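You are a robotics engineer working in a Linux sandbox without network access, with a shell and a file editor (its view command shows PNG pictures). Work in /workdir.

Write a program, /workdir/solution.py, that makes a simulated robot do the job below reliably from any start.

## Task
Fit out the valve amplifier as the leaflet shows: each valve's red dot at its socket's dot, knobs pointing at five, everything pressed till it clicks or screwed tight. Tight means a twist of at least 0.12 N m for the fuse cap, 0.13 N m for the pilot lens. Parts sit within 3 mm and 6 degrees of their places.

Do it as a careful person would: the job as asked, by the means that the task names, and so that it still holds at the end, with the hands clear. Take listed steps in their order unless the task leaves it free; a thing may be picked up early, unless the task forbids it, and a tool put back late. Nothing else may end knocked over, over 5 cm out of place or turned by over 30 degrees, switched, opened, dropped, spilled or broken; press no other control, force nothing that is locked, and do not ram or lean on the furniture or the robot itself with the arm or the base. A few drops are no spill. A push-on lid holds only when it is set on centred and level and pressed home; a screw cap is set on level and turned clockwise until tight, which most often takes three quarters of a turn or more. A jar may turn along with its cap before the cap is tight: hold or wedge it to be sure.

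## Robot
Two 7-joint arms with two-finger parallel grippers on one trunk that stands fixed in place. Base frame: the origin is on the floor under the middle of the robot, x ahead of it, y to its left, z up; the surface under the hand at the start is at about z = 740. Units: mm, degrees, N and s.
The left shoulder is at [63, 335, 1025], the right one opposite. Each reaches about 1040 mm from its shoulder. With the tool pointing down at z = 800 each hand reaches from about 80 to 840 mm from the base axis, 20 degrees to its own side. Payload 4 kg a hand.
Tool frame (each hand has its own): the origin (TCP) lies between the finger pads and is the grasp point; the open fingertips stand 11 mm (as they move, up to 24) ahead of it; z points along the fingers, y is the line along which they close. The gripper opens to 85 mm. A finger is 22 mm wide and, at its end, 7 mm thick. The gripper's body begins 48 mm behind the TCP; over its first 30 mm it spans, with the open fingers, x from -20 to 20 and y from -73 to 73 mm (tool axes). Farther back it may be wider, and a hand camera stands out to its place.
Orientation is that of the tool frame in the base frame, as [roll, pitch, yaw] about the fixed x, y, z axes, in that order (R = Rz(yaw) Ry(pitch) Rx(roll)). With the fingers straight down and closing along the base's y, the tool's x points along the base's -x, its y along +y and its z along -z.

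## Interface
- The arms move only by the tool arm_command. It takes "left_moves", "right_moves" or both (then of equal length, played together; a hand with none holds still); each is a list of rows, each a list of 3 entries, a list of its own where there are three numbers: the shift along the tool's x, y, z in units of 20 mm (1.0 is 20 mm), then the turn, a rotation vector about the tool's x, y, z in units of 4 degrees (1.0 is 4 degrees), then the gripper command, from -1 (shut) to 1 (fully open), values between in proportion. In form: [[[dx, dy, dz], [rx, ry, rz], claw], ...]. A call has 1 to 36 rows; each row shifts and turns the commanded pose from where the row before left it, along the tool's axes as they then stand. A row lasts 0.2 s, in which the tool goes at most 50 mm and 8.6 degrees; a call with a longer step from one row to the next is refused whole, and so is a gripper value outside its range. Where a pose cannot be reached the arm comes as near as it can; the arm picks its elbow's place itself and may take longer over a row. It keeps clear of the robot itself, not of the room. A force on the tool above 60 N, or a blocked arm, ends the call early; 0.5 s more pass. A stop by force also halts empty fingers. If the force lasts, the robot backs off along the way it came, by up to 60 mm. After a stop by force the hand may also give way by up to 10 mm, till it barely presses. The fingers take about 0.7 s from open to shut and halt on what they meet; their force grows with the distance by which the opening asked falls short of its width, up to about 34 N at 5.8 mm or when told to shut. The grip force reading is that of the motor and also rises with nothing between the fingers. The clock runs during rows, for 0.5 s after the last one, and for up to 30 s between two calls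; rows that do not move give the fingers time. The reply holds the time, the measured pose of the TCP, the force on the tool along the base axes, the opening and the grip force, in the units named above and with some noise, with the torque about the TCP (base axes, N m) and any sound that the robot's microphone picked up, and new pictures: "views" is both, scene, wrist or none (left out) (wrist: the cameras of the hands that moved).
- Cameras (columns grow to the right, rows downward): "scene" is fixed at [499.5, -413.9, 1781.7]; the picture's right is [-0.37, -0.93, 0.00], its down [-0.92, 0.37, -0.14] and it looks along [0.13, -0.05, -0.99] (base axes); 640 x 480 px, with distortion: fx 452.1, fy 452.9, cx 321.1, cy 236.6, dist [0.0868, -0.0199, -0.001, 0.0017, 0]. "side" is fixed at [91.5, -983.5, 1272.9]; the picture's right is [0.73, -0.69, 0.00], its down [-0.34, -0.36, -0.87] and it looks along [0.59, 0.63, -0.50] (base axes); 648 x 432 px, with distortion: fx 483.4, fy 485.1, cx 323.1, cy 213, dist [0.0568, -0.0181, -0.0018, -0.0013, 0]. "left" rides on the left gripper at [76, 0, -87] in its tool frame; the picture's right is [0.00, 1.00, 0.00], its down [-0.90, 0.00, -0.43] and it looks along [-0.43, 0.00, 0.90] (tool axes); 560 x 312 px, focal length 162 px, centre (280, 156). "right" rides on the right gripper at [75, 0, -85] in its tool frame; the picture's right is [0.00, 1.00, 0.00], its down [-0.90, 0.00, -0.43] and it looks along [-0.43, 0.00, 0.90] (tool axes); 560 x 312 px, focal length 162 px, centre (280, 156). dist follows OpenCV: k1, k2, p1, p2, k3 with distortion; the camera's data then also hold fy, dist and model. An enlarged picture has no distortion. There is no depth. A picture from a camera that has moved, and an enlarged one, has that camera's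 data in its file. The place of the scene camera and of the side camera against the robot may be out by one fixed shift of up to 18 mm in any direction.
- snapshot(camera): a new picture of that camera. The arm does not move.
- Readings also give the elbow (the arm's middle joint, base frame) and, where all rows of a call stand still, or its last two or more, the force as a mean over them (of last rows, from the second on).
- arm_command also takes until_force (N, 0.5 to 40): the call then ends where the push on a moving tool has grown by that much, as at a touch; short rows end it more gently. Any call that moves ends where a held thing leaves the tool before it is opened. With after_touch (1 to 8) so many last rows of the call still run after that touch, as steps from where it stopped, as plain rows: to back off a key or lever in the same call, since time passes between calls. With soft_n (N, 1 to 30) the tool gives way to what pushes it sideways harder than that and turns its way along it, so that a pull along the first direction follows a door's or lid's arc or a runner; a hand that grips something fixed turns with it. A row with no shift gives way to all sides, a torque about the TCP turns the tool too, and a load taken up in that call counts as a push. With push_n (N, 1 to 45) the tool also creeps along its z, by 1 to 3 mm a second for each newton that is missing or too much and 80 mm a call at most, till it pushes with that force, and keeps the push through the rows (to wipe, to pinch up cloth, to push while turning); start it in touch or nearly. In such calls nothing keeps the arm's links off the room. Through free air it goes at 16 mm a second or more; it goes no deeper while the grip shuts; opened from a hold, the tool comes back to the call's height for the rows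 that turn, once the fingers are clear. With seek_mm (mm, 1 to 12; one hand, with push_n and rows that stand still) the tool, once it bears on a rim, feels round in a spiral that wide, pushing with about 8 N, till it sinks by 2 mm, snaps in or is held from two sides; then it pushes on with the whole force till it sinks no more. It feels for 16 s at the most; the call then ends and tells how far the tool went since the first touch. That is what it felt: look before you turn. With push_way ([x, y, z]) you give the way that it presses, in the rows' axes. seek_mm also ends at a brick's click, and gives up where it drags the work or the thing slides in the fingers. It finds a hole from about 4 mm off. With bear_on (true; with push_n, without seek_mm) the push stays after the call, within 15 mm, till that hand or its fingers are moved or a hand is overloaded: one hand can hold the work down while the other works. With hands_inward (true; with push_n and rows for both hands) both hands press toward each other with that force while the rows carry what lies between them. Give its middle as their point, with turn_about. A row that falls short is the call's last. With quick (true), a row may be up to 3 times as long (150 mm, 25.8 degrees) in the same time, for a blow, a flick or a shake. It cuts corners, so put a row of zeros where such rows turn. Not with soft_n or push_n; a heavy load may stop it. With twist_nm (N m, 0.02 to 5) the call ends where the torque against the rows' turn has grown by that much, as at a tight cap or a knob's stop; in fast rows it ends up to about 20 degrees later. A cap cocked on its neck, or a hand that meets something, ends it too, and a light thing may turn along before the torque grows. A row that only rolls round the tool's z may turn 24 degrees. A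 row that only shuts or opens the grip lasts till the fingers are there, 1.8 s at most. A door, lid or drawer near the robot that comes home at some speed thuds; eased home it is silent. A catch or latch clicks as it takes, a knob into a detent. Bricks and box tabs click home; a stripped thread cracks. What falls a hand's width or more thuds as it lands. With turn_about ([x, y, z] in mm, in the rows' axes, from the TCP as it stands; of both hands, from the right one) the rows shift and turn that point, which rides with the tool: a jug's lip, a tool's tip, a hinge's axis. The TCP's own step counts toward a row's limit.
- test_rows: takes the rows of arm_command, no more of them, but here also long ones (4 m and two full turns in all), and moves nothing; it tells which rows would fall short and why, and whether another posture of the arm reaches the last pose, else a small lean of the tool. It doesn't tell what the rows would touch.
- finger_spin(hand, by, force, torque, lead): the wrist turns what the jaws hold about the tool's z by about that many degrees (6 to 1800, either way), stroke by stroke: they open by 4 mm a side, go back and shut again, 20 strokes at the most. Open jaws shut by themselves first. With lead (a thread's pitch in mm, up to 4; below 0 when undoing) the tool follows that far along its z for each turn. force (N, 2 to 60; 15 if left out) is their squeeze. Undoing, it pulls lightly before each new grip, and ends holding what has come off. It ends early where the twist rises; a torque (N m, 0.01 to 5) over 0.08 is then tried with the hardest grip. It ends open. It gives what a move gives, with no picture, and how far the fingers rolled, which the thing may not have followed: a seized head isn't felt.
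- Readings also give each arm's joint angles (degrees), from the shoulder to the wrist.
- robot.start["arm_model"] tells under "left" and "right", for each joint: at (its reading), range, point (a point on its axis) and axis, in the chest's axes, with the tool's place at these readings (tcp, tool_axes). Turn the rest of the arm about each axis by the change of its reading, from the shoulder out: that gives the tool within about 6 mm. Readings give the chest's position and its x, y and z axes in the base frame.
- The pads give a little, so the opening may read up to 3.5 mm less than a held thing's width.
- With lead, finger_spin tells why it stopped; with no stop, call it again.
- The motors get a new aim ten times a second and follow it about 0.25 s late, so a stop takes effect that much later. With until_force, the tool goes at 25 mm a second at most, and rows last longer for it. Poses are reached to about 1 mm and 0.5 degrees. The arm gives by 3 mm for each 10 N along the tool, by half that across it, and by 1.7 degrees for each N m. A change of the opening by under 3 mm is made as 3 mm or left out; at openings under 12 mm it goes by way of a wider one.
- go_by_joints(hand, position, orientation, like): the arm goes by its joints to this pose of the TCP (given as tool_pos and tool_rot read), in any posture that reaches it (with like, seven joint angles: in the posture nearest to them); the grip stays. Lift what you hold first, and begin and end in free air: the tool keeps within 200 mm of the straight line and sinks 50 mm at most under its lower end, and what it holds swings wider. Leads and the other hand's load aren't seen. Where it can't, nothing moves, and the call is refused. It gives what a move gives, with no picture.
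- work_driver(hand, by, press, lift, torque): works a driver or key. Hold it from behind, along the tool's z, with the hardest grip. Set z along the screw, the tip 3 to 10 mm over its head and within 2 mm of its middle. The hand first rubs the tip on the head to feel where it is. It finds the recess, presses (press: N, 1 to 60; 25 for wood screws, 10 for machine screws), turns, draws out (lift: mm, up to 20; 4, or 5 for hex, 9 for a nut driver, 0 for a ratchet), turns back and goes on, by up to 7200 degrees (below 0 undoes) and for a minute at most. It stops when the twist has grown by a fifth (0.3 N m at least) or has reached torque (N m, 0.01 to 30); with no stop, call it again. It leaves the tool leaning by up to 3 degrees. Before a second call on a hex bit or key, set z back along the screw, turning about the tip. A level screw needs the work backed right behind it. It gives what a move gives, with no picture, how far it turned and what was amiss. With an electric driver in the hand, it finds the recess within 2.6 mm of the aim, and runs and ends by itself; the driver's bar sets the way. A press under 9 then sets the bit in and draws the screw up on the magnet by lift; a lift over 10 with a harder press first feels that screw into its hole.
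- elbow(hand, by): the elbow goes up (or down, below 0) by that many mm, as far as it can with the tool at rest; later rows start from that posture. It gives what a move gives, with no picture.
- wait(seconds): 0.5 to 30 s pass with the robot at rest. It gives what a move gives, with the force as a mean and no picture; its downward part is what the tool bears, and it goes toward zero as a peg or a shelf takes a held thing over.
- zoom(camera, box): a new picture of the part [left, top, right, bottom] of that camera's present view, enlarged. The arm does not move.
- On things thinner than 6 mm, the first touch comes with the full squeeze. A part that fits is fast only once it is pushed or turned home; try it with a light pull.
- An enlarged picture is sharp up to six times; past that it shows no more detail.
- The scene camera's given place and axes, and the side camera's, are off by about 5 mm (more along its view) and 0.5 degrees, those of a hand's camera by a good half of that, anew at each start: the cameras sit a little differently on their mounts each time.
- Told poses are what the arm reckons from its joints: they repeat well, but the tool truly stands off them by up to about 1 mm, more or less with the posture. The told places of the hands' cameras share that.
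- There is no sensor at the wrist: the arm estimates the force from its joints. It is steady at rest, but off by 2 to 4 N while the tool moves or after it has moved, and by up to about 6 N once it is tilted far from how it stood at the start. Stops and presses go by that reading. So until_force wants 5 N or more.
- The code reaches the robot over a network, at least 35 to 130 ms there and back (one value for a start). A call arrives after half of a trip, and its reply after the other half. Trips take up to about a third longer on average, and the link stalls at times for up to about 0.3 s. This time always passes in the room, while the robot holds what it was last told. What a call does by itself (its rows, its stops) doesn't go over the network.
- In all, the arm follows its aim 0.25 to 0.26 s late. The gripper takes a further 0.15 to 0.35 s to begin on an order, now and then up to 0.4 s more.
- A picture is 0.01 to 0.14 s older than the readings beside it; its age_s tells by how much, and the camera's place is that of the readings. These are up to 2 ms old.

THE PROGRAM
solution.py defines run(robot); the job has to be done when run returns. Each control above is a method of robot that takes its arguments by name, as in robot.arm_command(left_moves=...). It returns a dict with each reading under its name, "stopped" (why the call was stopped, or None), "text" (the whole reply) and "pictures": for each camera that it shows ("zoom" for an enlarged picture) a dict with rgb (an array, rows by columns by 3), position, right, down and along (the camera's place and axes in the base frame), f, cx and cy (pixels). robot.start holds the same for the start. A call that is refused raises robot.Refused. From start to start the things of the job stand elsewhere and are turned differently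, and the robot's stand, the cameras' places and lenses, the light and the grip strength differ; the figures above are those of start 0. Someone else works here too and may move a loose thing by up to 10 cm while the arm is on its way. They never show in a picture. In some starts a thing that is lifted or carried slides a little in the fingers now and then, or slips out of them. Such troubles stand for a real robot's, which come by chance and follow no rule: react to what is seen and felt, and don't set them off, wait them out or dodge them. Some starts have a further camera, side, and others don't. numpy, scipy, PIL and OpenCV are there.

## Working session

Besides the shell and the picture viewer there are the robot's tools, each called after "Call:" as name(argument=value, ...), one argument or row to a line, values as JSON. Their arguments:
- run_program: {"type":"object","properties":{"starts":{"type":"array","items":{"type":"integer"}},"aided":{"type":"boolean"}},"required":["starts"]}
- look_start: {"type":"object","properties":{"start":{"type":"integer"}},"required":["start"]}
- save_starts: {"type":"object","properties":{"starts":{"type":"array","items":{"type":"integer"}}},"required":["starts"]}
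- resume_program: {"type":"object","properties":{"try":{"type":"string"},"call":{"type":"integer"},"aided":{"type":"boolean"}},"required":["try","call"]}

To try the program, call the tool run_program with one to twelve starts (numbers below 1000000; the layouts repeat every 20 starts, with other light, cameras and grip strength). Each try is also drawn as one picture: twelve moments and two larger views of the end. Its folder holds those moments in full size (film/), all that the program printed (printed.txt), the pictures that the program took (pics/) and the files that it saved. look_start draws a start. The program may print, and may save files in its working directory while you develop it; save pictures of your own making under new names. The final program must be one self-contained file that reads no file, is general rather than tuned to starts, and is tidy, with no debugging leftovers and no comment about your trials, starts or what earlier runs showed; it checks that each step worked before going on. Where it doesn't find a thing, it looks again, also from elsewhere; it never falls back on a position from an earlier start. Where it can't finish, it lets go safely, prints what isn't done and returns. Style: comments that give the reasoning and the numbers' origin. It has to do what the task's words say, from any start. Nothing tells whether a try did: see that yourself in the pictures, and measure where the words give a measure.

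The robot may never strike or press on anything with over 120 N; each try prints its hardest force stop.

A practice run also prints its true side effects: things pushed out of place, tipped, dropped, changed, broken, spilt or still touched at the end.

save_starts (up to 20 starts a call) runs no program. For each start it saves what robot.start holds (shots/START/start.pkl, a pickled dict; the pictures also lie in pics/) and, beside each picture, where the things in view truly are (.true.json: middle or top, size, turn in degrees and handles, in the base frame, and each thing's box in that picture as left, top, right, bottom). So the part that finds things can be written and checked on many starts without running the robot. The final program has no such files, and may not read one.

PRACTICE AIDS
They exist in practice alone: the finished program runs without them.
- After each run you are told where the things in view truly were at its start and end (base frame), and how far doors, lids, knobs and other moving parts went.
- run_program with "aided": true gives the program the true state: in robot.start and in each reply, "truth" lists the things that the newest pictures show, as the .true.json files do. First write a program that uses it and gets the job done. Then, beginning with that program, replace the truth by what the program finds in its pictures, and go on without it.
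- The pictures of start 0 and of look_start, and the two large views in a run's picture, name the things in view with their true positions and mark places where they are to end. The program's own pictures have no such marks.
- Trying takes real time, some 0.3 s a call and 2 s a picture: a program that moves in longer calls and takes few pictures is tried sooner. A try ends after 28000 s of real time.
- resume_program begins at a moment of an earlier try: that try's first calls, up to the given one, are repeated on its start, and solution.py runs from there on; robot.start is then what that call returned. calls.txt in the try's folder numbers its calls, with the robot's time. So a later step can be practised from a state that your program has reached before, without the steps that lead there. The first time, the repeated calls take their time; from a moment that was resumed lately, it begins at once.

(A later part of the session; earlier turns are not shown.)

```bash
cd /workdir && cat src/60_looking.py src/70_moving.py
```

```text
# ---------------------------------------------------------------- getting about and looking


def red_dots(picture):
    """The middles of the small round red patches, in pixels."""
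    r, g = np.float32(picture.rgb.transpose(2, 0, 1)[:2])
    count, labels, boxes, _ = cv2.connectedComponentsWithStats(np.uint8((r - g > 0.3 * (r + g + 10)) & (r > 90)))
    found = []
    for i in range(1, count):
        x, y, w, h, area = boxes[i]
        if area >= max(12, 0.6 * w * h) and min(x, y) > 3 and x + w < r.shape[1] - 3 and y + h < r.shape[0] - 3:
            near = np.s_[y - 3:y + h + 3, x - 3:x + w + 3]
            redness, inside = (r - g)[near], labels[near] == i
            weight = ramp(redness, np.median(redness[~inside]), np.percentile(redness[inside], 70))
            row, column = ndimage.center_of_mass(weight * ndimage.binary_dilation(inside, iterations=2))
            found.append(vec(column + x - 3, row + y - 3))
    return np.array(found).reshape(-1, 2)


def seated(home, socket_dot, picture):
    """The fitted valve as a picture from the front shows it, or None. The socket holds its foot, so
    its two dots, measured against the socket's, give its turn and its lean to within a degree."""
    shape, pixels = home.shape, red_dots(picture)
    glass = np.linalg.norm(shape.solids[-1].corners[0, :2])
    dots = np.array([(shape.dot[0] + 1, 0, shape.dot[1]), (0.8 * glass, 0, shape.length - 0.13 * glass)])
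    offs = np.array([min(picture.on_level(pixels, point[2]) - point, key=np.linalg.norm, default=99 * UP)
                     for point in (socket_dot, *home.at(dots))])
    if np.linalg.norm(offs, axis=1).max() > 9:
        return None

    def posed(turning):
        return Thing(shape, home.foot, Rotation.from_rotvec(turning).as_matrix() @ home.axes)

    rays = unit(home.at(dots) + offs[1:] - offs[0] - picture.eye)
    return posed(least_squares(lambda x: np.cross(posed(x).at(dots) - picture.eye, rays).ravel(), np.zeros(3)).x)


def chassis_in(pictures, level_z):
    """The chassis, from the pattern of the six red dots at its sockets; None if no picture has it."""
    best, least = None, 6 * 4.0
    for picture in pictures:
        dots = picture.on_level(red_dots(picture), level_z + PLATE)
        for first, third in itertools.permutations(dots, 2):
            guess = upright(CHASSIS, 0 * UP, azimuth_of(first - third) - 90)
            guess.foot = (first + third) / 2 - guess.at(SOCKET_DOTS[1])
            misfit = np.linalg.norm(guess.at(SOCKET_DOTS)[:, None] - dots, axis=-1).min(1).sum()
            if misfit < least and abs(guess.yaw) < 90:  # the pattern is the same from behind
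                best, least = guess, misfit
    return best


def calibrate(chassis, pictures, camera):
    """Finds the chassis' place and the camera's error together, from the dots seen from all round."""
    seen = []
    for picture in pictures:
        pixels = red_dots(picture)
        off = np.linalg.norm(picture.on_level(pixels, chassis.foot[2])[:, None] - chassis.at(SOCKET_DOTS), axis=-1)
        if (off.min(1) < 16).any():
            seen.append((picture, pixels[off.min(1) < 16], off.argmin(1)[off.min(1) < 16]))

    def misses(x):
        dots = upright(CHASSIS, x[6:9], x[9]).at(SOCKET_DOTS)
        for picture in pictures:
            picture.correct(x[:6])
        return np.concatenate([(p.on_level(pixels, x[8]) - dots[which])[:, :2].ravel() for p, pixels, which in seen])

    result = least_squares(misses, np.r_[camera.error, chassis.foot, chassis.yaw], loss="soft_l1", f_scale=0.3)
    if len(seen) < 4 or np.median(np.abs(misses(result.x))) > 1:
        raise Trouble("the sockets' dots don't agree between the pictures")
    camera.error, chassis = result.x[:6], upright(CHASSIS, result.x[6:9], result.x[9])
    # The plate is the colour reference: a warm grey, with 5 % more red and 14 % less blue than green.
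    plate = chassis.at(np.insert(grid(np.arange(-90, 20, 6), np.arange(-170, 170, 6)), 2, 0, 1))
    colours = [p.rgb[tuple(np.int32(p.pixels(plate[p.shows(plate)])).T[::-1])] for p, _, _ in seen]
    camera.neutral = (np.median(np.concatenate(colours), 0) + 3) * np.exp([-0.05, 0, 0.145])
    return chassis


class Scout:
    """Moves the hand about above the bench and keeps the knowledge of the bench up to date."""

    def __init__(self, robot):
        self.robot, self.arm = robot, Arm(robot)
        self.bench, self.reliefs = None, {}
        self.held = self.hold = self.taken = None  # the part in the tool's frame, the hold, the part as it was found
        self.shifted = set()  # the shapes that have been pushed
        self.dead_ends = []  # parts as they lay where they could not be taken

    def relief(self, *but):
        if not self.bench:
            return Relief(740)  # the level that the robot is told
        key = (*self.bench.things(*but), self.bench.clutter.tobytes())
        if key not in self.reliefs:
            self.reliefs = dict(list(self.reliefs.items())[-3:])
            self.reliefs[key] = Relief(self.bench.level, key[:-1], self.bench.clutter)
        return self.reliefs[key]

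    def route(self, start, end, points, relief):
        """Poses that lead from above one pose to above the other, 22 mm clear of everything. To keep
        within its joints the hand may turn either way round, tilt early or late, and draw in toward
        the robot at either end before it turns."""
        begin, finish = np.r_[start[0], angles_of(start[1])], np.r_[end[0], angles_of(end[1])]
        short = wrap(finish[3] - begin[3])
        pulls = sorted(grid((0, 120, 240), (0, 120, 240), (0, 35, -35)), key=lambda p: np.abs(p).sum())
        swings = short, short - np.sign(short) * 360
        for (first, last, veer), swing, power in itertools.product(pulls, swings, (1, 3, 1 / 3)):
            finish[3] = begin[3] + swing
            inner = [pose + np.r_[pull * level(azimuth_of(self.arm.shoulder - pose[:3]) + veer), 0, 0, 0]
                     for pose, pull in ((begin, first), (finish, last))]
            stops, rows = [begin, *inner, finish], [begin]
            for a, b in zip(stops, stops[1:]):
                steps = max(np.linalg.norm((b - a)[:3]) / 30, np.abs(b - a)[3:].sum() / 7)
                t = np.linspace(0, 1, int(np.ceil(steps)) + 1)[1:, None]
                rows += list(a + (b - a) * t ** vec(1, 1, 1, 1, power, power))
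            positions, axes = np.array(rows)[:, :3], attitude(*np.array(rows).T[3:])
            low = positions[:, 2] + (points @ axes[:, 2].T).min(0) - relief.level - 25  # above a stray lying part
            z = positions[:, 2] + np.maximum(0, 22 - np.minimum(relief.gaps(points, positions, axes, 10), low))
            z = ndimage.maximum_filter1d(z, 3)
            positions[:, 2] = np.minimum(np.maximum.accumulate(z), np.maximum.accumulate(z[::-1])[::-1])
            last_joint = self.arm.wrist_joints(positions, axes)[3]
            if self.arm.reaches(positions, axes, 0)[1:].all() and (np.abs(np.diff(last_joint)) < 90).all():
                return list(zip(positions, axes))
        return None

    def outline(self):
        """Points on the hand and on what it holds, in the tool's frame."""
        if self.held:
            return np.r_[hand_points(self.arm.width), self.held.at(self.held.shape.hull[::3])]
        return hand_points(self.arm.width, self.arm.opening)

    def rise(self):
        """Lifts the hand till its load is clear, or till its empty fingers are free to open and shut."""
        (position, axes), points = self.arm.aim, self.outline() if self.held else hand_points(0, 28, 56, 85)
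        gap = self.relief().gaps(points, position[None], axes[None], 3)[0]
        if gap < 4:
            self.arm.go(position + UP * (6 - gap), step=20)

    def cross(self, position, axes):
        """Goes to above the pose, by way of the middle of the arm's range if need be; tells whether it got there."""
        arm, relief, points = self.arm, self.relief(), self.outline()
        poses = self.route(arm.aim, (position, axes), points, relief)
        if not poses:
            middle = arm.nimble, attitude(-20, 10)
            legs = self.route(arm.aim, middle, points, relief), self.route(middle, (position, axes), points, relief)
            if not all(legs):
                raise Trouble("the arm has no way there")
            poses = legs[0] + legs[1]
        arm.traverse(poses)
        if not arm.is_at(*poses[-1]) and np.linalg.norm(arm.position - poses[-1][0]) < 20:
            arm.traverse(poses[-1:])
        return arm.is_at(*poses[-1])

    def travel(self, position, axes):
        """Straight up, across, and straight down to the pose."""
        if self.arm.twisted or not self.cross(position, axes):
            self.arm.untwist()
            if not self.cross(position, axes):
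                raise Trouble("the arm does not get there")
        if np.linalg.norm(self.arm.aim[0] - position) > 1:
            self.arm.go(position, axes, 25)

    def look(self, point, across, *offsets, heading=0, pitch=15):
        """A picture of the point, with the camera at about the first of these offsets from it that
        can be had. Higher up, and nearer to the robot or farther from it, will do where the arm must."""
        arm = self.arm
        inward = -level(azimuth_of(point - arm.shoulder))
        # The columns: which offset, its scale, a shift toward the robot, the hand's heading and its pitch.
        choices = grid(range(len(offsets)), (1, 1.2, 1.5), (0, 40, -40, 90, -90, 160), range(-180, 180, 30),
                       (-10, 5, 15, 25, 35, 45))
        eyes = point + np.array(offsets)[choices[:, 0].astype(int)] * choices[:, 1:2] + inward * choices[:, 2:3]
        known = {tuple(a): attitude(*a) for a in np.unique(choices[:, 3:], axis=0)}
        axes = np.array([known[tuple(a)] for a in choices[:, 3:]])
        positions = eyes - axes @ arm.eye
        seen = np.einsum("ni,nij->nj", unit(point - eyes), axes) @ arm.eye_axes
        # The fingers begin 12 degrees below the picture's middle.
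        good = arm.reaches(positions, axes) & (seen[:, 1] < 0.03) & (seen[:, 2] > 0.85)
        cost = np.abs(choices[:, :3]) @ [1, 3, 0.03]
        cost += np.abs(wrap(choices[:, 3] - heading)) / (150 if heading == 0 else 30)
        cost += np.abs(choices[:, 4] - pitch) / (40 if pitch == 15 else 10)
        for i in sorted(np.flatnonzero(good), key=lambda i: cost[i]):
            if self.relief().gaps(self.outline(), positions[i:i + 1], axes[i:i + 1], 10)[0] > 22:
                self.travel(positions[i], axes[i])
                return arm.picture(point, across)
        raise Trouble("the camera can't get there")

    def overviews(self, points):
        """Pictures of the bench from 360 mm above those of the points that the arm can get to."""
        self.arm.opening, pictures = 85, []
        for point in points:
            with contextlib.suppress(Trouble):
                pictures.append(self.look(point, 300, 360 * UP))
        return pictures

    def sweep(self, shift=0.0):
        """Twelve pictures that cover the right arm's part of the bench."""
        z = self.bench.level if self.bench else 740
        return self.overviews([vec(x + shift, y + shift, z) for x, way in ((430, 1), (600, -1), (770, 1))
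                               for y in (-830, -600, -370, -140)[::way]])

    def find_chassis(self):
        for shift in (0, -50, 40):
            pictures = self.sweep(shift)
            chassis = chassis_in(pictures, 740)
            if chassis:
                break
        else:
            raise Trouble("the chassis is not to be seen")
        self.bench, middle = Bench(chassis), chassis.at(SOCKET_DOTS.mean(0))
        # Turning the hand shows the camera's sideways error, tilting it the error in depth.
        close = [self.look(middle, 150, vec(*offset), heading=heading, pitch=pitch) for heading, pitch, offset in (
            (60, 15, (0, 20, 240)), (-90, 15, (0, -20, 240)), (0, 15, (0, 0, 175)), (0, 45, (-100, 0, 200)),
            (30, 45, (-80, -50, 200)), (0, -10, (55, 0, 200)), (180, 15, (-30, 0, 220)))]
        self.bench = Bench(calibrate(chassis, pictures + close, self.arm.camera))
        return pictures

    def close_look(self, thing, azimuths=(), border=0):
        """A close picture from straight above, or at a slant from the first azimuth with a clear view."""
        points = thing.at(UP * np.linspace(0.2, 1, 5)[:, None] * thing.shape.length)
        offsets = [level(a) * 140 + UP * (150 + thing.shape.length * thing.standing / 2) for a in azimuths]
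        offsets.sort(key=lambda o: sum(t.hides(points, thing.middle + o).sum() for t in self.bench.things(thing)))
        above = UP * (190 + thing.shape.length * thing.standing / 2)
        return self.look(thing.middle, max(2.4 * thing.shape.size + border, 80), *offsets or [above])

    def side_looks(self, thing, sides, border=0):
        """A close picture from each side (a choice of azimuths) that the arm can get to."""
        pictures = []
        for azimuths in sides:
            with contextlib.suppress(Trouble):
                pictures.append(self.close_look(thing, azimuths, border))
        return pictures

    def examine(self, part):
        """What close pictures make of a part: None if it isn't there. From above alone, the green
        half of a lying lens would pass for a standing one."""
        self.arm.opening = 85
        found = self.study(part) if part.upset or part.shape is LENS and not part.checked else self.measure(part)
        if found:
            if self.end_for_end(found, part):
                found.foot, found.axes = found.top, found.axes * [1, -1, -1]
            found.checked, found.upset = True, part.upset and not found.standing
        return found

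    def end_for_end(self, found, part):
        """Whether a new reading of the part has its ends mixed up. The fuse's are alike and keep the
        names that they had; those of a can or the cap have to be looked at."""
        if found.shape is FUSE:
            return found.axes[:, 2] @ part.axes[:, 2] < -0.5
        if found.shape in (CAN, CAP) and abs(found.axes[2, 2]) < 0.5:
            sides = azimuth_of(found.axes[:, 2]) + vec(0, 180)[:, None]
        else:
            sides = [vec(180, 120, -120, 60, -60)] if found.shape is CAP and part.upset else []
        return sum(top_likeness(found, view) for view in self.side_looks(found, sides)) < 0

    def measure(self, part):
        """The place of a part that stands or lies about where it is thought to, and a standing valve's turn."""
        views, others, way = [self.close_look(part)], self.bench.things(part), azimuth_of(part.axes[:, 2])
        if part.shape.dot and part.standing:
            way = (with_dot(self.bench.recognise(part, views), views, others) or part).yaw
            views.append(self.close_look(part, way + vec(0, 20, -20, 180, 40, -40, 150, -150)))
        elif part.shape.dot:
            views.append(self.close_look(part, way + vec(90, -90, 45, -45, 135, -135)))
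< truncated lines 261-331 >
...d shapes are found: first round the lost things, then everywhere, then from other places."""
        bench, upset = self.bench, any(thing.upset for thing in lost)
        unknown = {shape: bench.missing(shape) - sum(t.shape is shape and t not in bench.loose for t in lost)
                   for shape in {**HOLDERS, **KIT}}
        unknown.update(dict.fromkeys(wanted, 0))
        for shift, widely in ((None, False), (0, False), (-60, True)):
            pictures = self.overviews([bench.ground(t.middle[None])[0] for t in lost])
            pictures += [] if shift is None else self.sweep(shift)
            for thing in [*lost, *bench.gone(pictures)]:
                bench.replace(thing)
            if pictures:
                self.take_stock(pictures, widely, upset or widely)
                for shape in SMALL_PARTS if upset or shift is not None else []:
                    for _ in range(bench.missing(shape) - unknown[shape]):
                        self.find_fallen(shape, pictures, lost[0].middle if lost else bench.chassis.foot)
                if all(bench.missing(shape) <= count for shape, count in unknown.items()):
                    return

    def survey(self):
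        """Finds the chassis and the kit. A part that isn't found would be in the way unseen, so it is
        looked for at once."""
        self.take_stock(self.find_chassis())
        wanted = [shape for shape in KIT if self.bench.missing(shape)]
        if wanted:
            self.look_again([], wanted)
# ---------------------------------------------------------------- moving parts about


SLIDE = 28  # a carried part may slide down between the pads by about this much before it is lost

# A move of the shut fingertips that shifts a part, and the part as it should then lie.
Stroke = collections.namedtuple("Stroke", "cost after start axes travel rolled")


def in_hand(shape, hold):
    """The part in the tool's frame."""
    return Thing(shape, -hold.position @ hold.axes, hold.axes.T)


def distance(one, other):
    """How far two readings of a part are apart at its ends, or at a knob's pointer."""
    ends = np.array([[0, 0, 0], UP * one.shape.length, [one.shape.radius * (not one.shape.turned), 0, 0]])
    return np.linalg.norm(one.at(ends) - other.at(ends), axis=1).max()


def knocked(part):
    """The part, marked as one that may now rest any way up."""
    part.upset = True
    return part


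def grips(width, hold):
    """Whether the opening is that of the hold. The pads give, and a part is not as thick everywhere."""
    return 0.7 * hold.width - 1.5 < width < hold.width + 2.5


def tool_for(held, feet, axes):
    """The tool poses that bring the held part to these feet and axes."""
    tool_axes = axes @ held.axes.T
    return feet - tool_axes @ held.foot, tool_axes


class Mover(Scout):
    def approach(self, part, position, axes, opening):
        """Brings the hand to just above the part. Someone may have moved the part meanwhile, so it
        is looked for from there; that view is a poor one, so a doubt is settled from farther up."""
        checked = part not in self.bench.parts(*KIT)
        while True:
            self.rise()
            self.arm.grip(opening)
            self.travel(position, axes)
            if checked:
                return
            view = self.arm.picture(part.middle, 3 * part.shape.size + 30)
            now = fit(part, [view], self.bench.things(part, self.bench.ledge), step=1, finest=0.5)
            if now.score > LEAST_SCORE and distance(now, part) < 3:
                return
            now, checked = self.examine(part), True
            if not now or distance(now, part) > 2:
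                raise Trouble(f"the {part.shape.name} is no longer where it was", part)

    def grasp(self, part, hold):
        arm, axes = self.arm, part.axes @ hold.axes
        position, way = part.at(hold.position), way_in(axes)
        tips = position[2] + (fingers(round(hold.opening)).hull @ axes[2]).min()
        above = way * (part.at(part.shape.hull)[:, 2].max() + 8 - tips) / way[2]
        arm.shunned.append((position, axes))  # till it has worked
        self.approach(part, position + above, axes, hold.opening)
        if not arm.follow([(position, axes)], 5, until_force=8):
            arm.go(position + above, axes)
            raise Trouble(f"the fingers met something on their way to the {part.shape.name}", knocked(part))
        if part.shape.radius < 6 and not part.standing:
            # There is no height to spare beside so thin a part: the fingers shut just clear of the bench.
            arm.feel(position - 5 * UP, 5)
            arm.go(arm.position + UP * (0.6 + 0.3 * max(arm.force[2], 0)), axes, 3)
        # The pads will centre the part along the closing line; across it, the hand's own error stays.
        held = in_hand(part.shape, hold).moved((position - arm.position) @ axes * [1, 0, 1])
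        arm.grip(0)
        if not grips(arm.width, hold):
            arm.grip(hold.opening)
            raise Trouble(f"the fingers did not shut to the width of the {part.shape.name}", knocked(part))
        arm.shunned.pop()
        self.held, self.hold, self.taken = held, hold, part
        self.bench.replace(part)

    def carried(self):
        """The held part in the base frame."""
        arm, held = self.arm, self.held
        return Thing(held.shape, arm.position + arm.axes @ held.foot, arm.axes @ held.axes)

    def let_go(self, opening):
        """The fingers first open only a little: a tall part that the release sets rocking comes to rest
        between them."""
        self.arm.opening = self.arm.width + 5
        self.arm.rest(5)
        self.arm.grip(opening)
        self.arm.aim, self.held = (self.arm.position, self.arm.axes), None
        self.rise()

    def ways_down(self):
        """The attitudes in which the held part can be put down, and their costs. Best is stood up and
        facing as it has to in the end, then lying across the arm's line, then as it was taken."""
        shape, hold, taken, yaws = self.held.shape, self.hold, self.taken, np.arange(0, 360, 15.0)
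        ways = [(taken.axes, 8)] if not taken.standing else []
        if taken.standing or sets_down(shape, hold, -UP):
            facing_counts = taken.standing and bool(shape.dot or not shape.turned)
            ways.append((np.eye(3), np.abs(wrap(yaws - 180 * bool(shape.dot))) / 40 * facing_counts))
        if not taken.standing and sets_down(shape, hold, underside(hold)):
            ways.append((turn([0, 1, 0], 90 + shape.droop) @ turn(UP, -azimuth_of(underside(hold))), 4))
        attitudes = np.array([turn(UP, yaw) @ axes for axes, _ in ways for yaw in yaws])
        lies = np.abs(attitudes[:, 2, 2]) < 0.7
        across = np.abs(np.abs(wrap(azimuth_of(attitudes[:, :, 2].T) + 30)) - 105) / 30 * lies
        return attitudes, np.concatenate([cost + 0 * yaws for _, cost in ways]) + across

    def put_down(self):
        """Sets the held part down on a free spot near the robot."""
        arm, bench, shape, relief = self.arm, self.bench, self.held.shape, self.relief()
        attitudes, costs = self.ways_down()
        spots = bench.chassis.at(np.insert(grid(np.arange(-420, -110, 25), np.arange(-480, 230, 25)), 2, -PLATE, 1))
        reach = shape.radius + 28 if attitudes[costs.argmin(), 2, 2] > 0.7 else shape.size + 25
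        disc = np.concatenate([level(np.arange(0, 360, 15)) * r for r in np.arange(0, reach, 10)])
        spots = spots[relief.under(spots[:, None] + disc, 10).max(1) < bench.level + 1]
        # The arm is at its most nimble about 450 mm from the shoulder.
        spots = spots[np.argsort(np.linalg.norm(spots[:, :2] - arm.shoulder[:2] - (390, -230), axis=1))]
        feet = np.array([resting(shape, 0 * UP, axes).foot for axes in attitudes])
        best = np.inf, None, None
        for spot in spots[::3][:25]:
            positions, axes = tool_for(self.held, spot + feet, attitudes)
            # The bench itself is found by touch, so 2 mm of its margin are waived.
            found, openings = rate_poses(positions + 2 * UP, axes, self.hold.width, arm, relief)
            found[~arm.reaches(positions + 150 * UP, axes, 0.5)] = np.inf  # the way there leads over the other parts
            i = np.argmin(found + costs)
            if found[i] + costs[i] < best[0]:
                best = found[i] + costs[i], Thing(shape, spot + feet[i], attitudes[i]), openings[i]
            if best[0] < costs.min() + 4.5:
                break
        cost, part, opening = best
        if not np.isfinite(cost):
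            raise Trouble(f"there is no room to put the {shape.name} down")
        position, axes = tool_for(self.held, part.foot, part.axes)
        self.travel(position + SLIDE * UP, axes)
        if not arm.feel(position - SLIDE * UP, 5) or not grips(arm.width, self.hold):
            raise Trouble(f"the {shape.name} did not come down on the bench")
        part.upset = self.taken.upset
        bench.loose.append(part)
        self.let_go(opening)
        if not self.verify(part):
            raise Trouble(f"the {shape.name} did not stay where it was put", knocked(part))

    def restage(self, part, hold):
        """Moves a part to where it is easier to take."""
        self.grasp(part, hold)
        self.put_down()

    def easiest_hold(self, part, relief):
        tables = holds_for(part, self.arm.shoulder)
        return min((holds.best(*holds.rate(part, self.arm, relief)) for holds in tables), key=lambda b: b[0])

    def strokes(self, part):
        """Ways to shift a thing with the shut fingertips. A lying part is pushed by an end, along itself
        or along a wall that it will line up with, or is rolled under them, by half of their travel. A
        holder may be moved once, by two thirds of the 50 mm that the task allows."""
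        bench, along, load = self.bench, azimuth_of(part.axes[:, 2]), [part]
        if part.shape in HOLDERS:
            moves = [(part.yaw + side, 32, False) for side in range(0, 360, 90) if part.shape not in self.shifted]
            load += [t for t in bench.parts(*KIT) if covers(part, t.middle[None])[0]]
        elif part.standing:
            moves = [(way, length, False) for way in range(0, 360, 45) for length in (20, 40)]
        else:
            walls = [wall.yaw + a for wall in [bench.chassis, *bench.parts(*HOLDERS)] for a in range(0, 360, 90)
                     if covers(wall, part.middle[None], 40)[0]]
            ways = [along, along + 180] + [way for way in walls if 3 < abs(wrap(2 * (way - along))) / 2 < 30]
            moves = [(along + side, 16, True) for side in (90, -90)]
            moves += itertools.product(ways, (30, 55, 85, 120), [False])
        whole, without = self.relief(), self.relief(*load)
        firm = self.relief(*load, *[t for t in bench.parts(*KIT) if not t.standing])
        for way, length, rolled in moves:
            skew = 0 if rolled or part.standing else wrap(2 * (way - along)) / 2
            lined_up = part.moved(0, turn(UP, skew))
            slim = 1 if part.shape in HOLDERS else 0.5
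            core = lined_up.at(part.shape.hull[::5] * [slim, slim, 0.9] + [0, 0, 0.05 * part.shape.length])
            path = core + level(way) * np.arange(10, length + 5, 5)[:, None, None]
            if not (firm.under(path, 1) > path[..., 2] + 1).any():
                crowded = (without.under(path, 1) > path[..., 2] + 1).any()
                if crowded and level(way) @ bench.chassis.axes[:, 0] > -0.5:
                    continue  # other parts may only be pushed along toward the open front of the bench
                first = without if rolled else whole
                cost, start, axes, travel = self.best_stroke(part, way, length, rolled, first, firm)
                if np.isfinite(cost):
                    after = lined_up.moved(travel / 2 if rolled else level(way) * length)
                    yield Stroke(cost + length / 60 + 4 * crowded, after, start, axes, travel, rolled)

    def best_stroke(self, part, way, length, rolled, first, later):
        """The cost, start, axes and travel of the hand, between the reliefs at the start and later on."""
        skews = [0] if rolled or part.standing else (0, 25, -25)
        asides = [0] if rolled else (0, 10, -10, 20, -20, 30, -30) if part.shape in HOLDERS else (0, 4, -4, 8, -8)
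        leans = 0, 12, -12, 24, -24
        heading, skew, pitch, roll, aside = grid(range(0, 360, 90), skews, leans, leans, asides).T
        axes, hull, forward = attitude(way + heading + skew, pitch, roll), part.at(part.shape.hull), level(way)
        corners = np.concatenate([finger.corners for finger in fingers(0).solids[::6]]) @ axes.transpose(0, 2, 1)
        costs = (np.abs(pitch) + np.abs(roll) + np.abs(skew)) / 15 + np.abs(aside) / 4
        if rolled:
            costs[np.abs(axes[:, :, 2] @ forward) > 0.05] = np.inf  # their underside, or an edge, has to run level
            travel = 1.4 * np.abs(axes[:, :, :2].transpose(0, 2, 1) @ forward) @ [22, 15]
            starts = part.middle - axes[:, :, 2] * fingertip(0) - forward * travel[:, None] / 4
            starts[:, 2] = part.middle[2] + HANDLING[part.shape].width / 2 - corners[..., 2].min(1)
        else:
            travel = np.full(len(axes), length + 4.0)
            rear_end = min(part.foot, part.top, key=lambda end: end @ forward)
            starts = rear_end - axes[:, :, 2] * fingertip(0) + np.outer(aside, level(way + 90))
            starts -= forward * (((corners + starts[:, None]) @ forward).max(1) - (hull @ forward).min() + 4)[:, None]
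            starts[:, 2] = hull[:, 2].min() + 4 - corners[..., 2].min(1)
        shares = np.linspace(0, 1, length // 15 + 3)
        for share in shares:
            left = np.flatnonzero(np.isfinite(costs))
            positions = starts[left] + forward * share * travel[left, None]
            room = (later if share else first).room(hand_points(0), positions, axes[left])
            room *= self.arm.reaches(positions, axes[left]) & self.arm.reaches(positions + 50 * UP, axes[left], 0.5)
            costs[left] += np.where(room > 0, 4 / np.maximum(room, 1) / len(shares), np.inf)
        i = costs.argmin()
        return costs[i], starts[i], axes[i], forward * travel[i]

    def nudge(self, part, stroke):
        arm, (_, after, start, axes, travel, rolled) = self.arm, stroke
        self.approach(part, start + UP * (10 if rolled else 45), axes, 0)
        touched = arm.feel(start - 9 * UP * rolled)
        if touched and rolled:
            arm.follow([(arm.position + travel, axes)], 4, push_n=5, push_way=(axes.T @ -UP).tolist())
        elif not touched and not rolled:
            arm.follow([(start + travel, axes)], 5, until_force=12)
            self.shifted.add(part.shape)
            arm.go(arm.position - 3 * unit(travel))
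        arm.go(arm.position + 30 * UP)
        self.bench.replace(part, after)
        self.rise()
        after.upset = part.upset
        self.look_again([after])
```

```bash
cd /workdir && sed -n 255,335p src/60_looking.py; cat src/30_pictures.py
```

```text
        views, others, way = [self.close_look(part)], self.bench.things(part), azimuth_of(part.axes[:, 2])
        if part.shape.dot and part.standing:
            way = (with_dot(self.bench.recognise(part, views), views, others) or part).yaw
            views.append(self.close_look(part, way + vec(0, 20, -20, 180, 40, -40, 150, -150)))
        elif part.shape.dot:
            views.append(self.close_look(part, way + vec(90, -90, 45, -45, 135, -135)))
        found = self.bench.recognise(part, views)
        score = found.score
        if score < LEAST_SCORE:
            return None
        if found.shape.dot and found.standing:
            rough, fine = with_dot(found, views, others), with_dot(centred(found, views[1]), views[1:], others)
            if not rough:
                return None
            head_on = fine and abs(unit((views[1].eye - found.middle)[:2]) @ rough.axes[:2, 0]) > 0.75
            found = upright(found.shape, found.foot, (fine if head_on else rough).yaw)
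        found.score = score
        return found

    def study(self, part):
        """The pose of an upset part, from above and from three sides. Its score is its prominence."""
        bench, sides = self.bench, vec(180, 60, -60)[:, None] + vec(0, 25, -25, 50, -50)
        views = [self.close_look(part, border=60), *self.side_looks(part, sides, 60)]
        found = bench.make_out(part, views)
        if found:
            found.score = prominence(found, views, bench.things(part, bench.ledge))
        return found if found and found.score > 0.25 else None

    def verify(self, part):
        """Lists what close pictures make of the part in its stead, and returns that."""
        found = self.examine(part)
        self.bench.replace(part, found)
        return self.verify(found) if found and part.upset and found.shape.dot and found.standing else found

    def take_stock(self, pictures, widely=False, upset=False):
        """Finds what is missing in the pictures and checks each find from close by. A wrong find
        may have stood in the way of a right one, so the search is then made anew."""
        bench = self.bench
        for _ in range(8):
            bench.loose = [t for t in bench.loose if t.checked or t.shape not in KIT]
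            bench.search(pictures, widely)
            for part in [t for t in bench.parts(*KIT) if not t.checked]:
                part.upset = upset and part.shape is not RAIL
                found = self.verify(part)
                if not found:
                    bench.mistaken.append(part)
                elif found.shape is not part.shape:
                    rivals = [t for t in bench.parts(found.shape) if t.checked]
                    if len(rivals) + sum(t.shape is found.shape for t in bench.fitted) > KIT[found.shape]:
                        bench.mistaken.append(part)
                        bench.replace(min(rivals, key=lambda t: t.score))
                if not found or found.shape is not part.shape:
                    break
            else:
                break
        bench.loose, bench.mistaken = [t for t in bench.loose if t.checked or t.shape not in KIT], []
        bench.map_clutter(pictures)

    def find_fallen(self, shape, pictures, near):
        """Looks for a missing part wherever something new has appeared, and lists the best match."""
        best = None
        for guess in self.bench.novelties(shape, pictures, near)[:4]:
            guess.upset = True
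            found = self.examine(guess)
            if found and found.shape is shape and not any(overlap(found, t) for t in self.bench.parts(*KIT)):
                best = max(best or found, found, key=lambda t: t.score)
                if best.score > 0.6:
                    break
        if best:
            self.bench.loose.append(best)
            if shape.dot and best.standing:
                self.verify(best)
            self.bench.map_clutter(pictures)

    def look_again(self, lost, wanted=()):
        """Brings the knowledge of the bench up to date, till the lost things and all parts of the
        wanted shapes are found: first round the lost things, then everywhere, then from other places."""
        bench, upset = self.bench, any(thing.upset for thing in lost)
        unknown = {shape: bench.missing(shape) - sum(t.shape is shape and t not in bench.loose for t in lost)
                   for shape in {**HOLDERS, **KIT}}
        unknown.update(dict.fromkeys(wanted, 0))
# ---------------------------------------------------------------- pictures


class Camera:
    """What is learnt about the hand camera at the start: how it truly sits on its mount (a shift,
    and a turn in hundredths of a radian, along its own axes) and what it shows for neutral grey."""

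    def __init__(self):
        self.error = np.zeros(6)
        self.neutral = vec(150, 150, 150)


class Picture:
    def __init__(self, data, camera, hand=None):
        self.rgb, self.f = data["rgb"], data["f"]
        self.centre = vec(data["cx"], data["cy"]) - 0.5  # array indices count from a pixel's middle
        self.told_eye = np.array(data["position"], float)
        self.told_axes = Rotation.from_matrix(np.c_[data["right"], data["down"], data["along"]]).as_matrix()
        self.camera, self.hand, self.layers = camera, hand, None
        self.correct(camera.error)
        self.grain = np.clip((self.eye[2] - 760) / max(-self.axes[2, 2], 0.5) / self.f, 0.1, 2)  # mm to a pixel

    def correct(self, error):
        self.eye = self.told_eye + self.told_axes @ error[:3]
        self.axes = self.told_axes @ Rotation.from_rotvec(error[3:] / 100).as_matrix()

    def pixels(self, points):
        q = (points - self.eye) @ self.axes
        return (self.f * q[..., :2] / np.maximum(q[..., 2:], 1) + self.centre).astype(np.float32)

    def on_level(self, pixels, z):
        ways = np.c_[(pixels - self.centre) / self.f, np.ones(len(pixels))] @ self.axes.T
        return self.eye + ways * (z - self.eye[2]) / ways[:, 2:]

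    def holds(self, points, border=2):
        pixels = self.pixels(points)
        return np.all((pixels > border) & (pixels < vec(*self.rgb.shape[1::-1]) - 1 - border), -1)

    def shows(self, points, others=()):
        shown = self.holds(points)
        for thing in [*others, self.hand] if self.hand else others:
            shown[shown] = ~thing.hides(points[shown], self.eye)
        return shown

    def prepare(self):
        """Lightness and two colour ratios as logarithms, which shade and exposure hardly change;
        from them, how well each pixel fits each of COLOURS, from -1 to 1."""
        if self.layers is not None:
            return
        rgb = cv2.GaussianBlur(self.rgb.astype(np.float32), (0, 0), 0.7)
        s = np.log((rgb + 3) / self.camera.neutral).astype(np.float32)
        unclipped = 1 - ramp(rgb.min(2), 205, 235)
        light, a, b = s.mean(2), (s[..., 0] - s[..., 1]) * unclipped, (s[..., 2] - s[..., 1]) * unclipped
        grey, pale = 1 - ramp(np.hypot(a, b), 0.06, 0.125), 1 - ramp(np.hypot(a, b), 0.16, 0.32)
        self.tone = np.dstack([light, a, b])
        red = ramp(a + 1.5 * np.minimum(b, 0), 0.22, 0.42)  # a valve's dot speaks neither for it nor against
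        self.layers = 2 * np.concatenate([
            grey + red / 2,
            grey * ramp(light, -1.35, -1.05) * (1 - ramp(light, -0.1, 0.3)) + red / 2,
            grey * ramp(light, -0.6, -0.25) + red / 2,
            pale * ramp(light, -0.8, -0.5),
            (1 - ramp(np.hypot(a - 0.03, b + 0.03), 0.09, 0.15)) * (1 - ramp(light, -0.75, -0.45)),
            pale * ramp(light, -0.35, -0.05),
            red,
            ramp(-a, 0.2, 0.5),
            ramp(a, 0.3, 0.4) * (1 - ramp(a + 1.5 * b, 0.3, 0.5)) * ramp(b, -0.6, -0.45),
            ramp(-a - b, 0.055, 0.1) * (1 - ramp(a, 0.28, 0.36)) * ramp(a, 0.07, 0.12),
            ramp(-b, 0.04, 0.14),
            ramp(light - cv2.GaussianBlur(light, (0, 0), 2.5 / self.grain), 0.02, 0.15)]).astype(np.float32) - 1

    def likeness(self, points, colours):
        self.prepare()
        pixels = self.pixels(points).reshape(-1, points.shape[-2], 2)
        pixels[..., 1] = np.clip(pixels[..., 1], 0, len(self.rgb) - 1) + colours * len(self.rgb)
        return cv2.remap(self.layers, pixels, None, cv2.INTER_LINEAR).reshape(points.shape[:-1])

    def tones(self, points):
        self.prepare()
        pixels = self.pixels(points).reshape(-1, points.shape[-2], 2)
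        tones = cv2.remap(self.tone, pixels, None, cv2.INTER_LINEAR, borderMode=cv2.BORDER_REPLICATE)
        return tones.reshape(points.shape)


class Sight:
    """What one picture should show of a thing, and how well it does."""

    def __init__(self, thing, picture, others):
        self.picture = picture
        skin, edges = thing.shape.seen_from(thing.local(picture.eye))
        self.skin = skin[picture.shows(thing.at(skin[:, :3]), others)]
        self.edges = edges[picture.shows(thing.at(edges[:, :3]), others)]
        self.share = self.skin[:, 4].sum() / (skin[:, 4].sum() + 1e-9) if len(self.edges) else 0.0
        self.pixel = np.linalg.norm(thing.middle - picture.eye) / picture.f

    def scores(self, feet, axes, blur):
        """For each trial pose: the colours' fit (-1 to 1) plus the contrast across the edges (0 to 1)."""
        def placed(local):
            return feet[:, None] + local @ axes.transpose(0, 2, 1)

        colours = self.picture.likeness(placed(self.skin[:, :3]), self.skin[:, 3])
        reach = self.edges[:, 3:6] * max(self.pixel, blur)
        one, other = (self.picture.tones(placed(self.edges[:, :3] + side * reach)) for side in (1, -1))
        contrast = np.tanh(np.linalg.norm((one - other) * np.float32([1.5, 4, 4]), axis=-1))
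        return np.average(colours, 1, self.skin[:, 4]) + np.average(contrast, 1, self.edges[:, 6])

    def score(self, thing):
        return self.scores(thing.foot[None], thing.axes[None], 0)[0] if self.share else -1.0


def freedoms_of(thing, height=False):
    """The ways in which a thing at rest can be off: rows of a shift and a turn."""
    rows = [0, 1] + [2] * height
    if not thing.standing or not thing.shape.turned:
        rows.append(5)
    return np.eye(6)[rows]


def fit(thing, pictures, others=(), freedoms=None, step=2.0, finest=0.12):
    """The thing, moved to where it matches the pictures best: a pattern search with shrinking
    steps. A turn counts by how far it moves the thing's ends."""
    freedoms = freedoms_of(thing) if freedoms is None else freedoms
    pattern = grid(*[(0, -1, 1)] * len(freedoms)) @ freedoms
    sights = None
    for _ in range(40):
        if sights is None:
            sights = [s for s in (Sight(thing, p, others) for p in pictures) if s.share > 0.15]
        if not sights:
            thing = thing.moved(0)
            thing.score = -1.0
            break
        turnings = Rotation.from_rotvec(pattern[:, 3:] * step / thing.shape.size).as_matrix()
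        feet = thing.middle + pattern[:, :3] * step + turnings @ (thing.foot - thing.middle)
        axes = turnings @ thing.axes
        scores = np.average([s.scores(feet, axes, 0.6 * step) for s in sights], 0, [s.share for s in sights])
        best = int(np.argmax(scores))
        thing = Thing(thing.shape, feet[best], axes[best])
        thing.score = scores[best]
        if best == 0:
            if step <= finest * 1.1:
                break
            step /= 2
            sights = None if 0.4 < step <= 0.8 else sights
    return thing


def prominence(thing, pictures, others):
    """How much better the thing matches where it is than a little to either side. Unlike the score
    itself, that stays low on a patch that merely has its colour."""
    sights = [s for s in (Sight(thing, p, others) for p in pictures) if s.share > 0.15]
    feet = thing.foot + np.r_[[0 * UP], 6 * level(np.arange(0, 360, 45))]
    scores = np.mean([s.scores(feet, thing.axes[None], 0) for s in sights], 0) if sights else np.zeros(2)
    return scores[0] - scores[1:].mean()


def with_dot(part, pictures, others=()):
    """The standing valve, turned so that its x axis points to its red dots: one on the dome at two
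    thirds of the glass' radius, one on its side. None if neither shows."""
    shape, around = part.shape, level(np.arange(360.0))
    glass = np.linalg.norm(shape.solids[-1].corners[0, :2])
    dots = [(0.66 * glass, shape.length - 0.13 * glass, 0.42, 0.91), (*shape.dot, 1.0, 0.0)]
    found = np.zeros(3)
    for picture in pictures:
        for radius, height, outward, upward in dots:
            middles = part.at(around * radius + UP * height)
            slant = np.sum((around * outward + UP * upward) @ part.axes.T * unit(picture.eye - middles), 1)
            along = (UP * outward - around * upward) @ part.axes.T
            strips = middles[:, None] + np.linspace(-3, 3, 7)[:, None] * along[:, None]
            red = (picture.likeness(strips, np.full(7, COLOURS.index("red"))).mean(1) + 1) / 2
            red = red * picture.shows(middles, others)
            peak = np.argmax(red * (slant > 0.3))
            if slant[peak] > 0.3 and red[peak] > 0.5 and red[peak] - red[[peak - 70, peak - 290]].max() > 0.35:
                near = around @ around[peak] > np.cos(5.5 / radius)  # a dot is 7 mm wide
                found += unit(red[near] @ around[near]) * (slant[peak] * radius) ** 2
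    if not found.any():
        return None
    return part.moved(0, turn(part.axes[:, 2], azimuth_of(found)))


def centred(valve, picture):
    """The standing valve, shifted and leant across the line of sight till its two long sides lie
    on edges that mirror each other. A dot's bearing is only as good as that: 0.2 mm make a degree."""
    shape, eye, step = valve.shape, valve.local(picture.eye), 0.125
    toward, dome = unit(eye * [1, 1, 0]), shape.solids[-1].corners[0]
    across, heights = np.cross(UP, toward), np.arange(15, dome[2])
    radii = np.where(heights < 31, shape.dot[0], dome[0])[:, None]
    near = np.minimum(radii / np.linalg.norm(eye[:2]), 1)
    edges = []
    for side in (-1, 1):
        outline = radii * (toward * near + side * across * np.sqrt(1 - near ** 2)) + np.outer(heights, UP)
        band = valve.at(outline[:, None] + np.outer(np.arange(-48, 49) * step, across))
        tones = ndimage.uniform_filter1d(picture.tones(band), 5, 0)
        edge = np.tanh(np.linalg.norm(ndimage.gaussian_filter1d(tones, 1.5, 1, order=1) * [70, 140, 140], axis=-1))
        edges.append(edge - ndimage.uniform_filter1d(edge, 20, 1))
    shifts, outward = np.arange(-30, 31)[:, None], np.arange(-14, 9)
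    mirrored = np.sum(edges[0][:, 48 + shifts - outward] * edges[1][:, 48 + shifts + outward], -1)
    trials = grid(np.arange(-16, 17), np.arange(-24, 25))
    lines = np.clip(np.rint(trials[:, :1] + trials[:, 1:] * heights / shape.length).astype(int) + 30, 0, 60)
    shift, lean = trials[mirrored[np.arange(len(heights)), lines].sum(1).argmax()] * step
    return Thing(shape, valve.at(across * shift), valve.axes @ turn(toward, -np.degrees(lean / shape.length)))


def top_likeness(part, picture):
    """How much the end of a can or the cap that faces the camera speaks for the top being the closed
    one. The can's lid mirrors the bench round a small dark hole, and its open end is dark all over;
    the cap's hollow is three times as dark as its rim."""
    top = part.local(picture.eye)[2] > part.shape.length / 2
    rings = [UP * part.shape.length * top + level(np.arange(0, 360, 15)) * r for r in (2, 8.5 + (part.shape is CAN))]
    middle, rim = (np.median(picture.tones(part.at(ring))[:, 0]) for ring in rings)
    return (2 * rim - middle if part.shape is CAN else middle - rim + 0.45) * (1 if top else -1)
```

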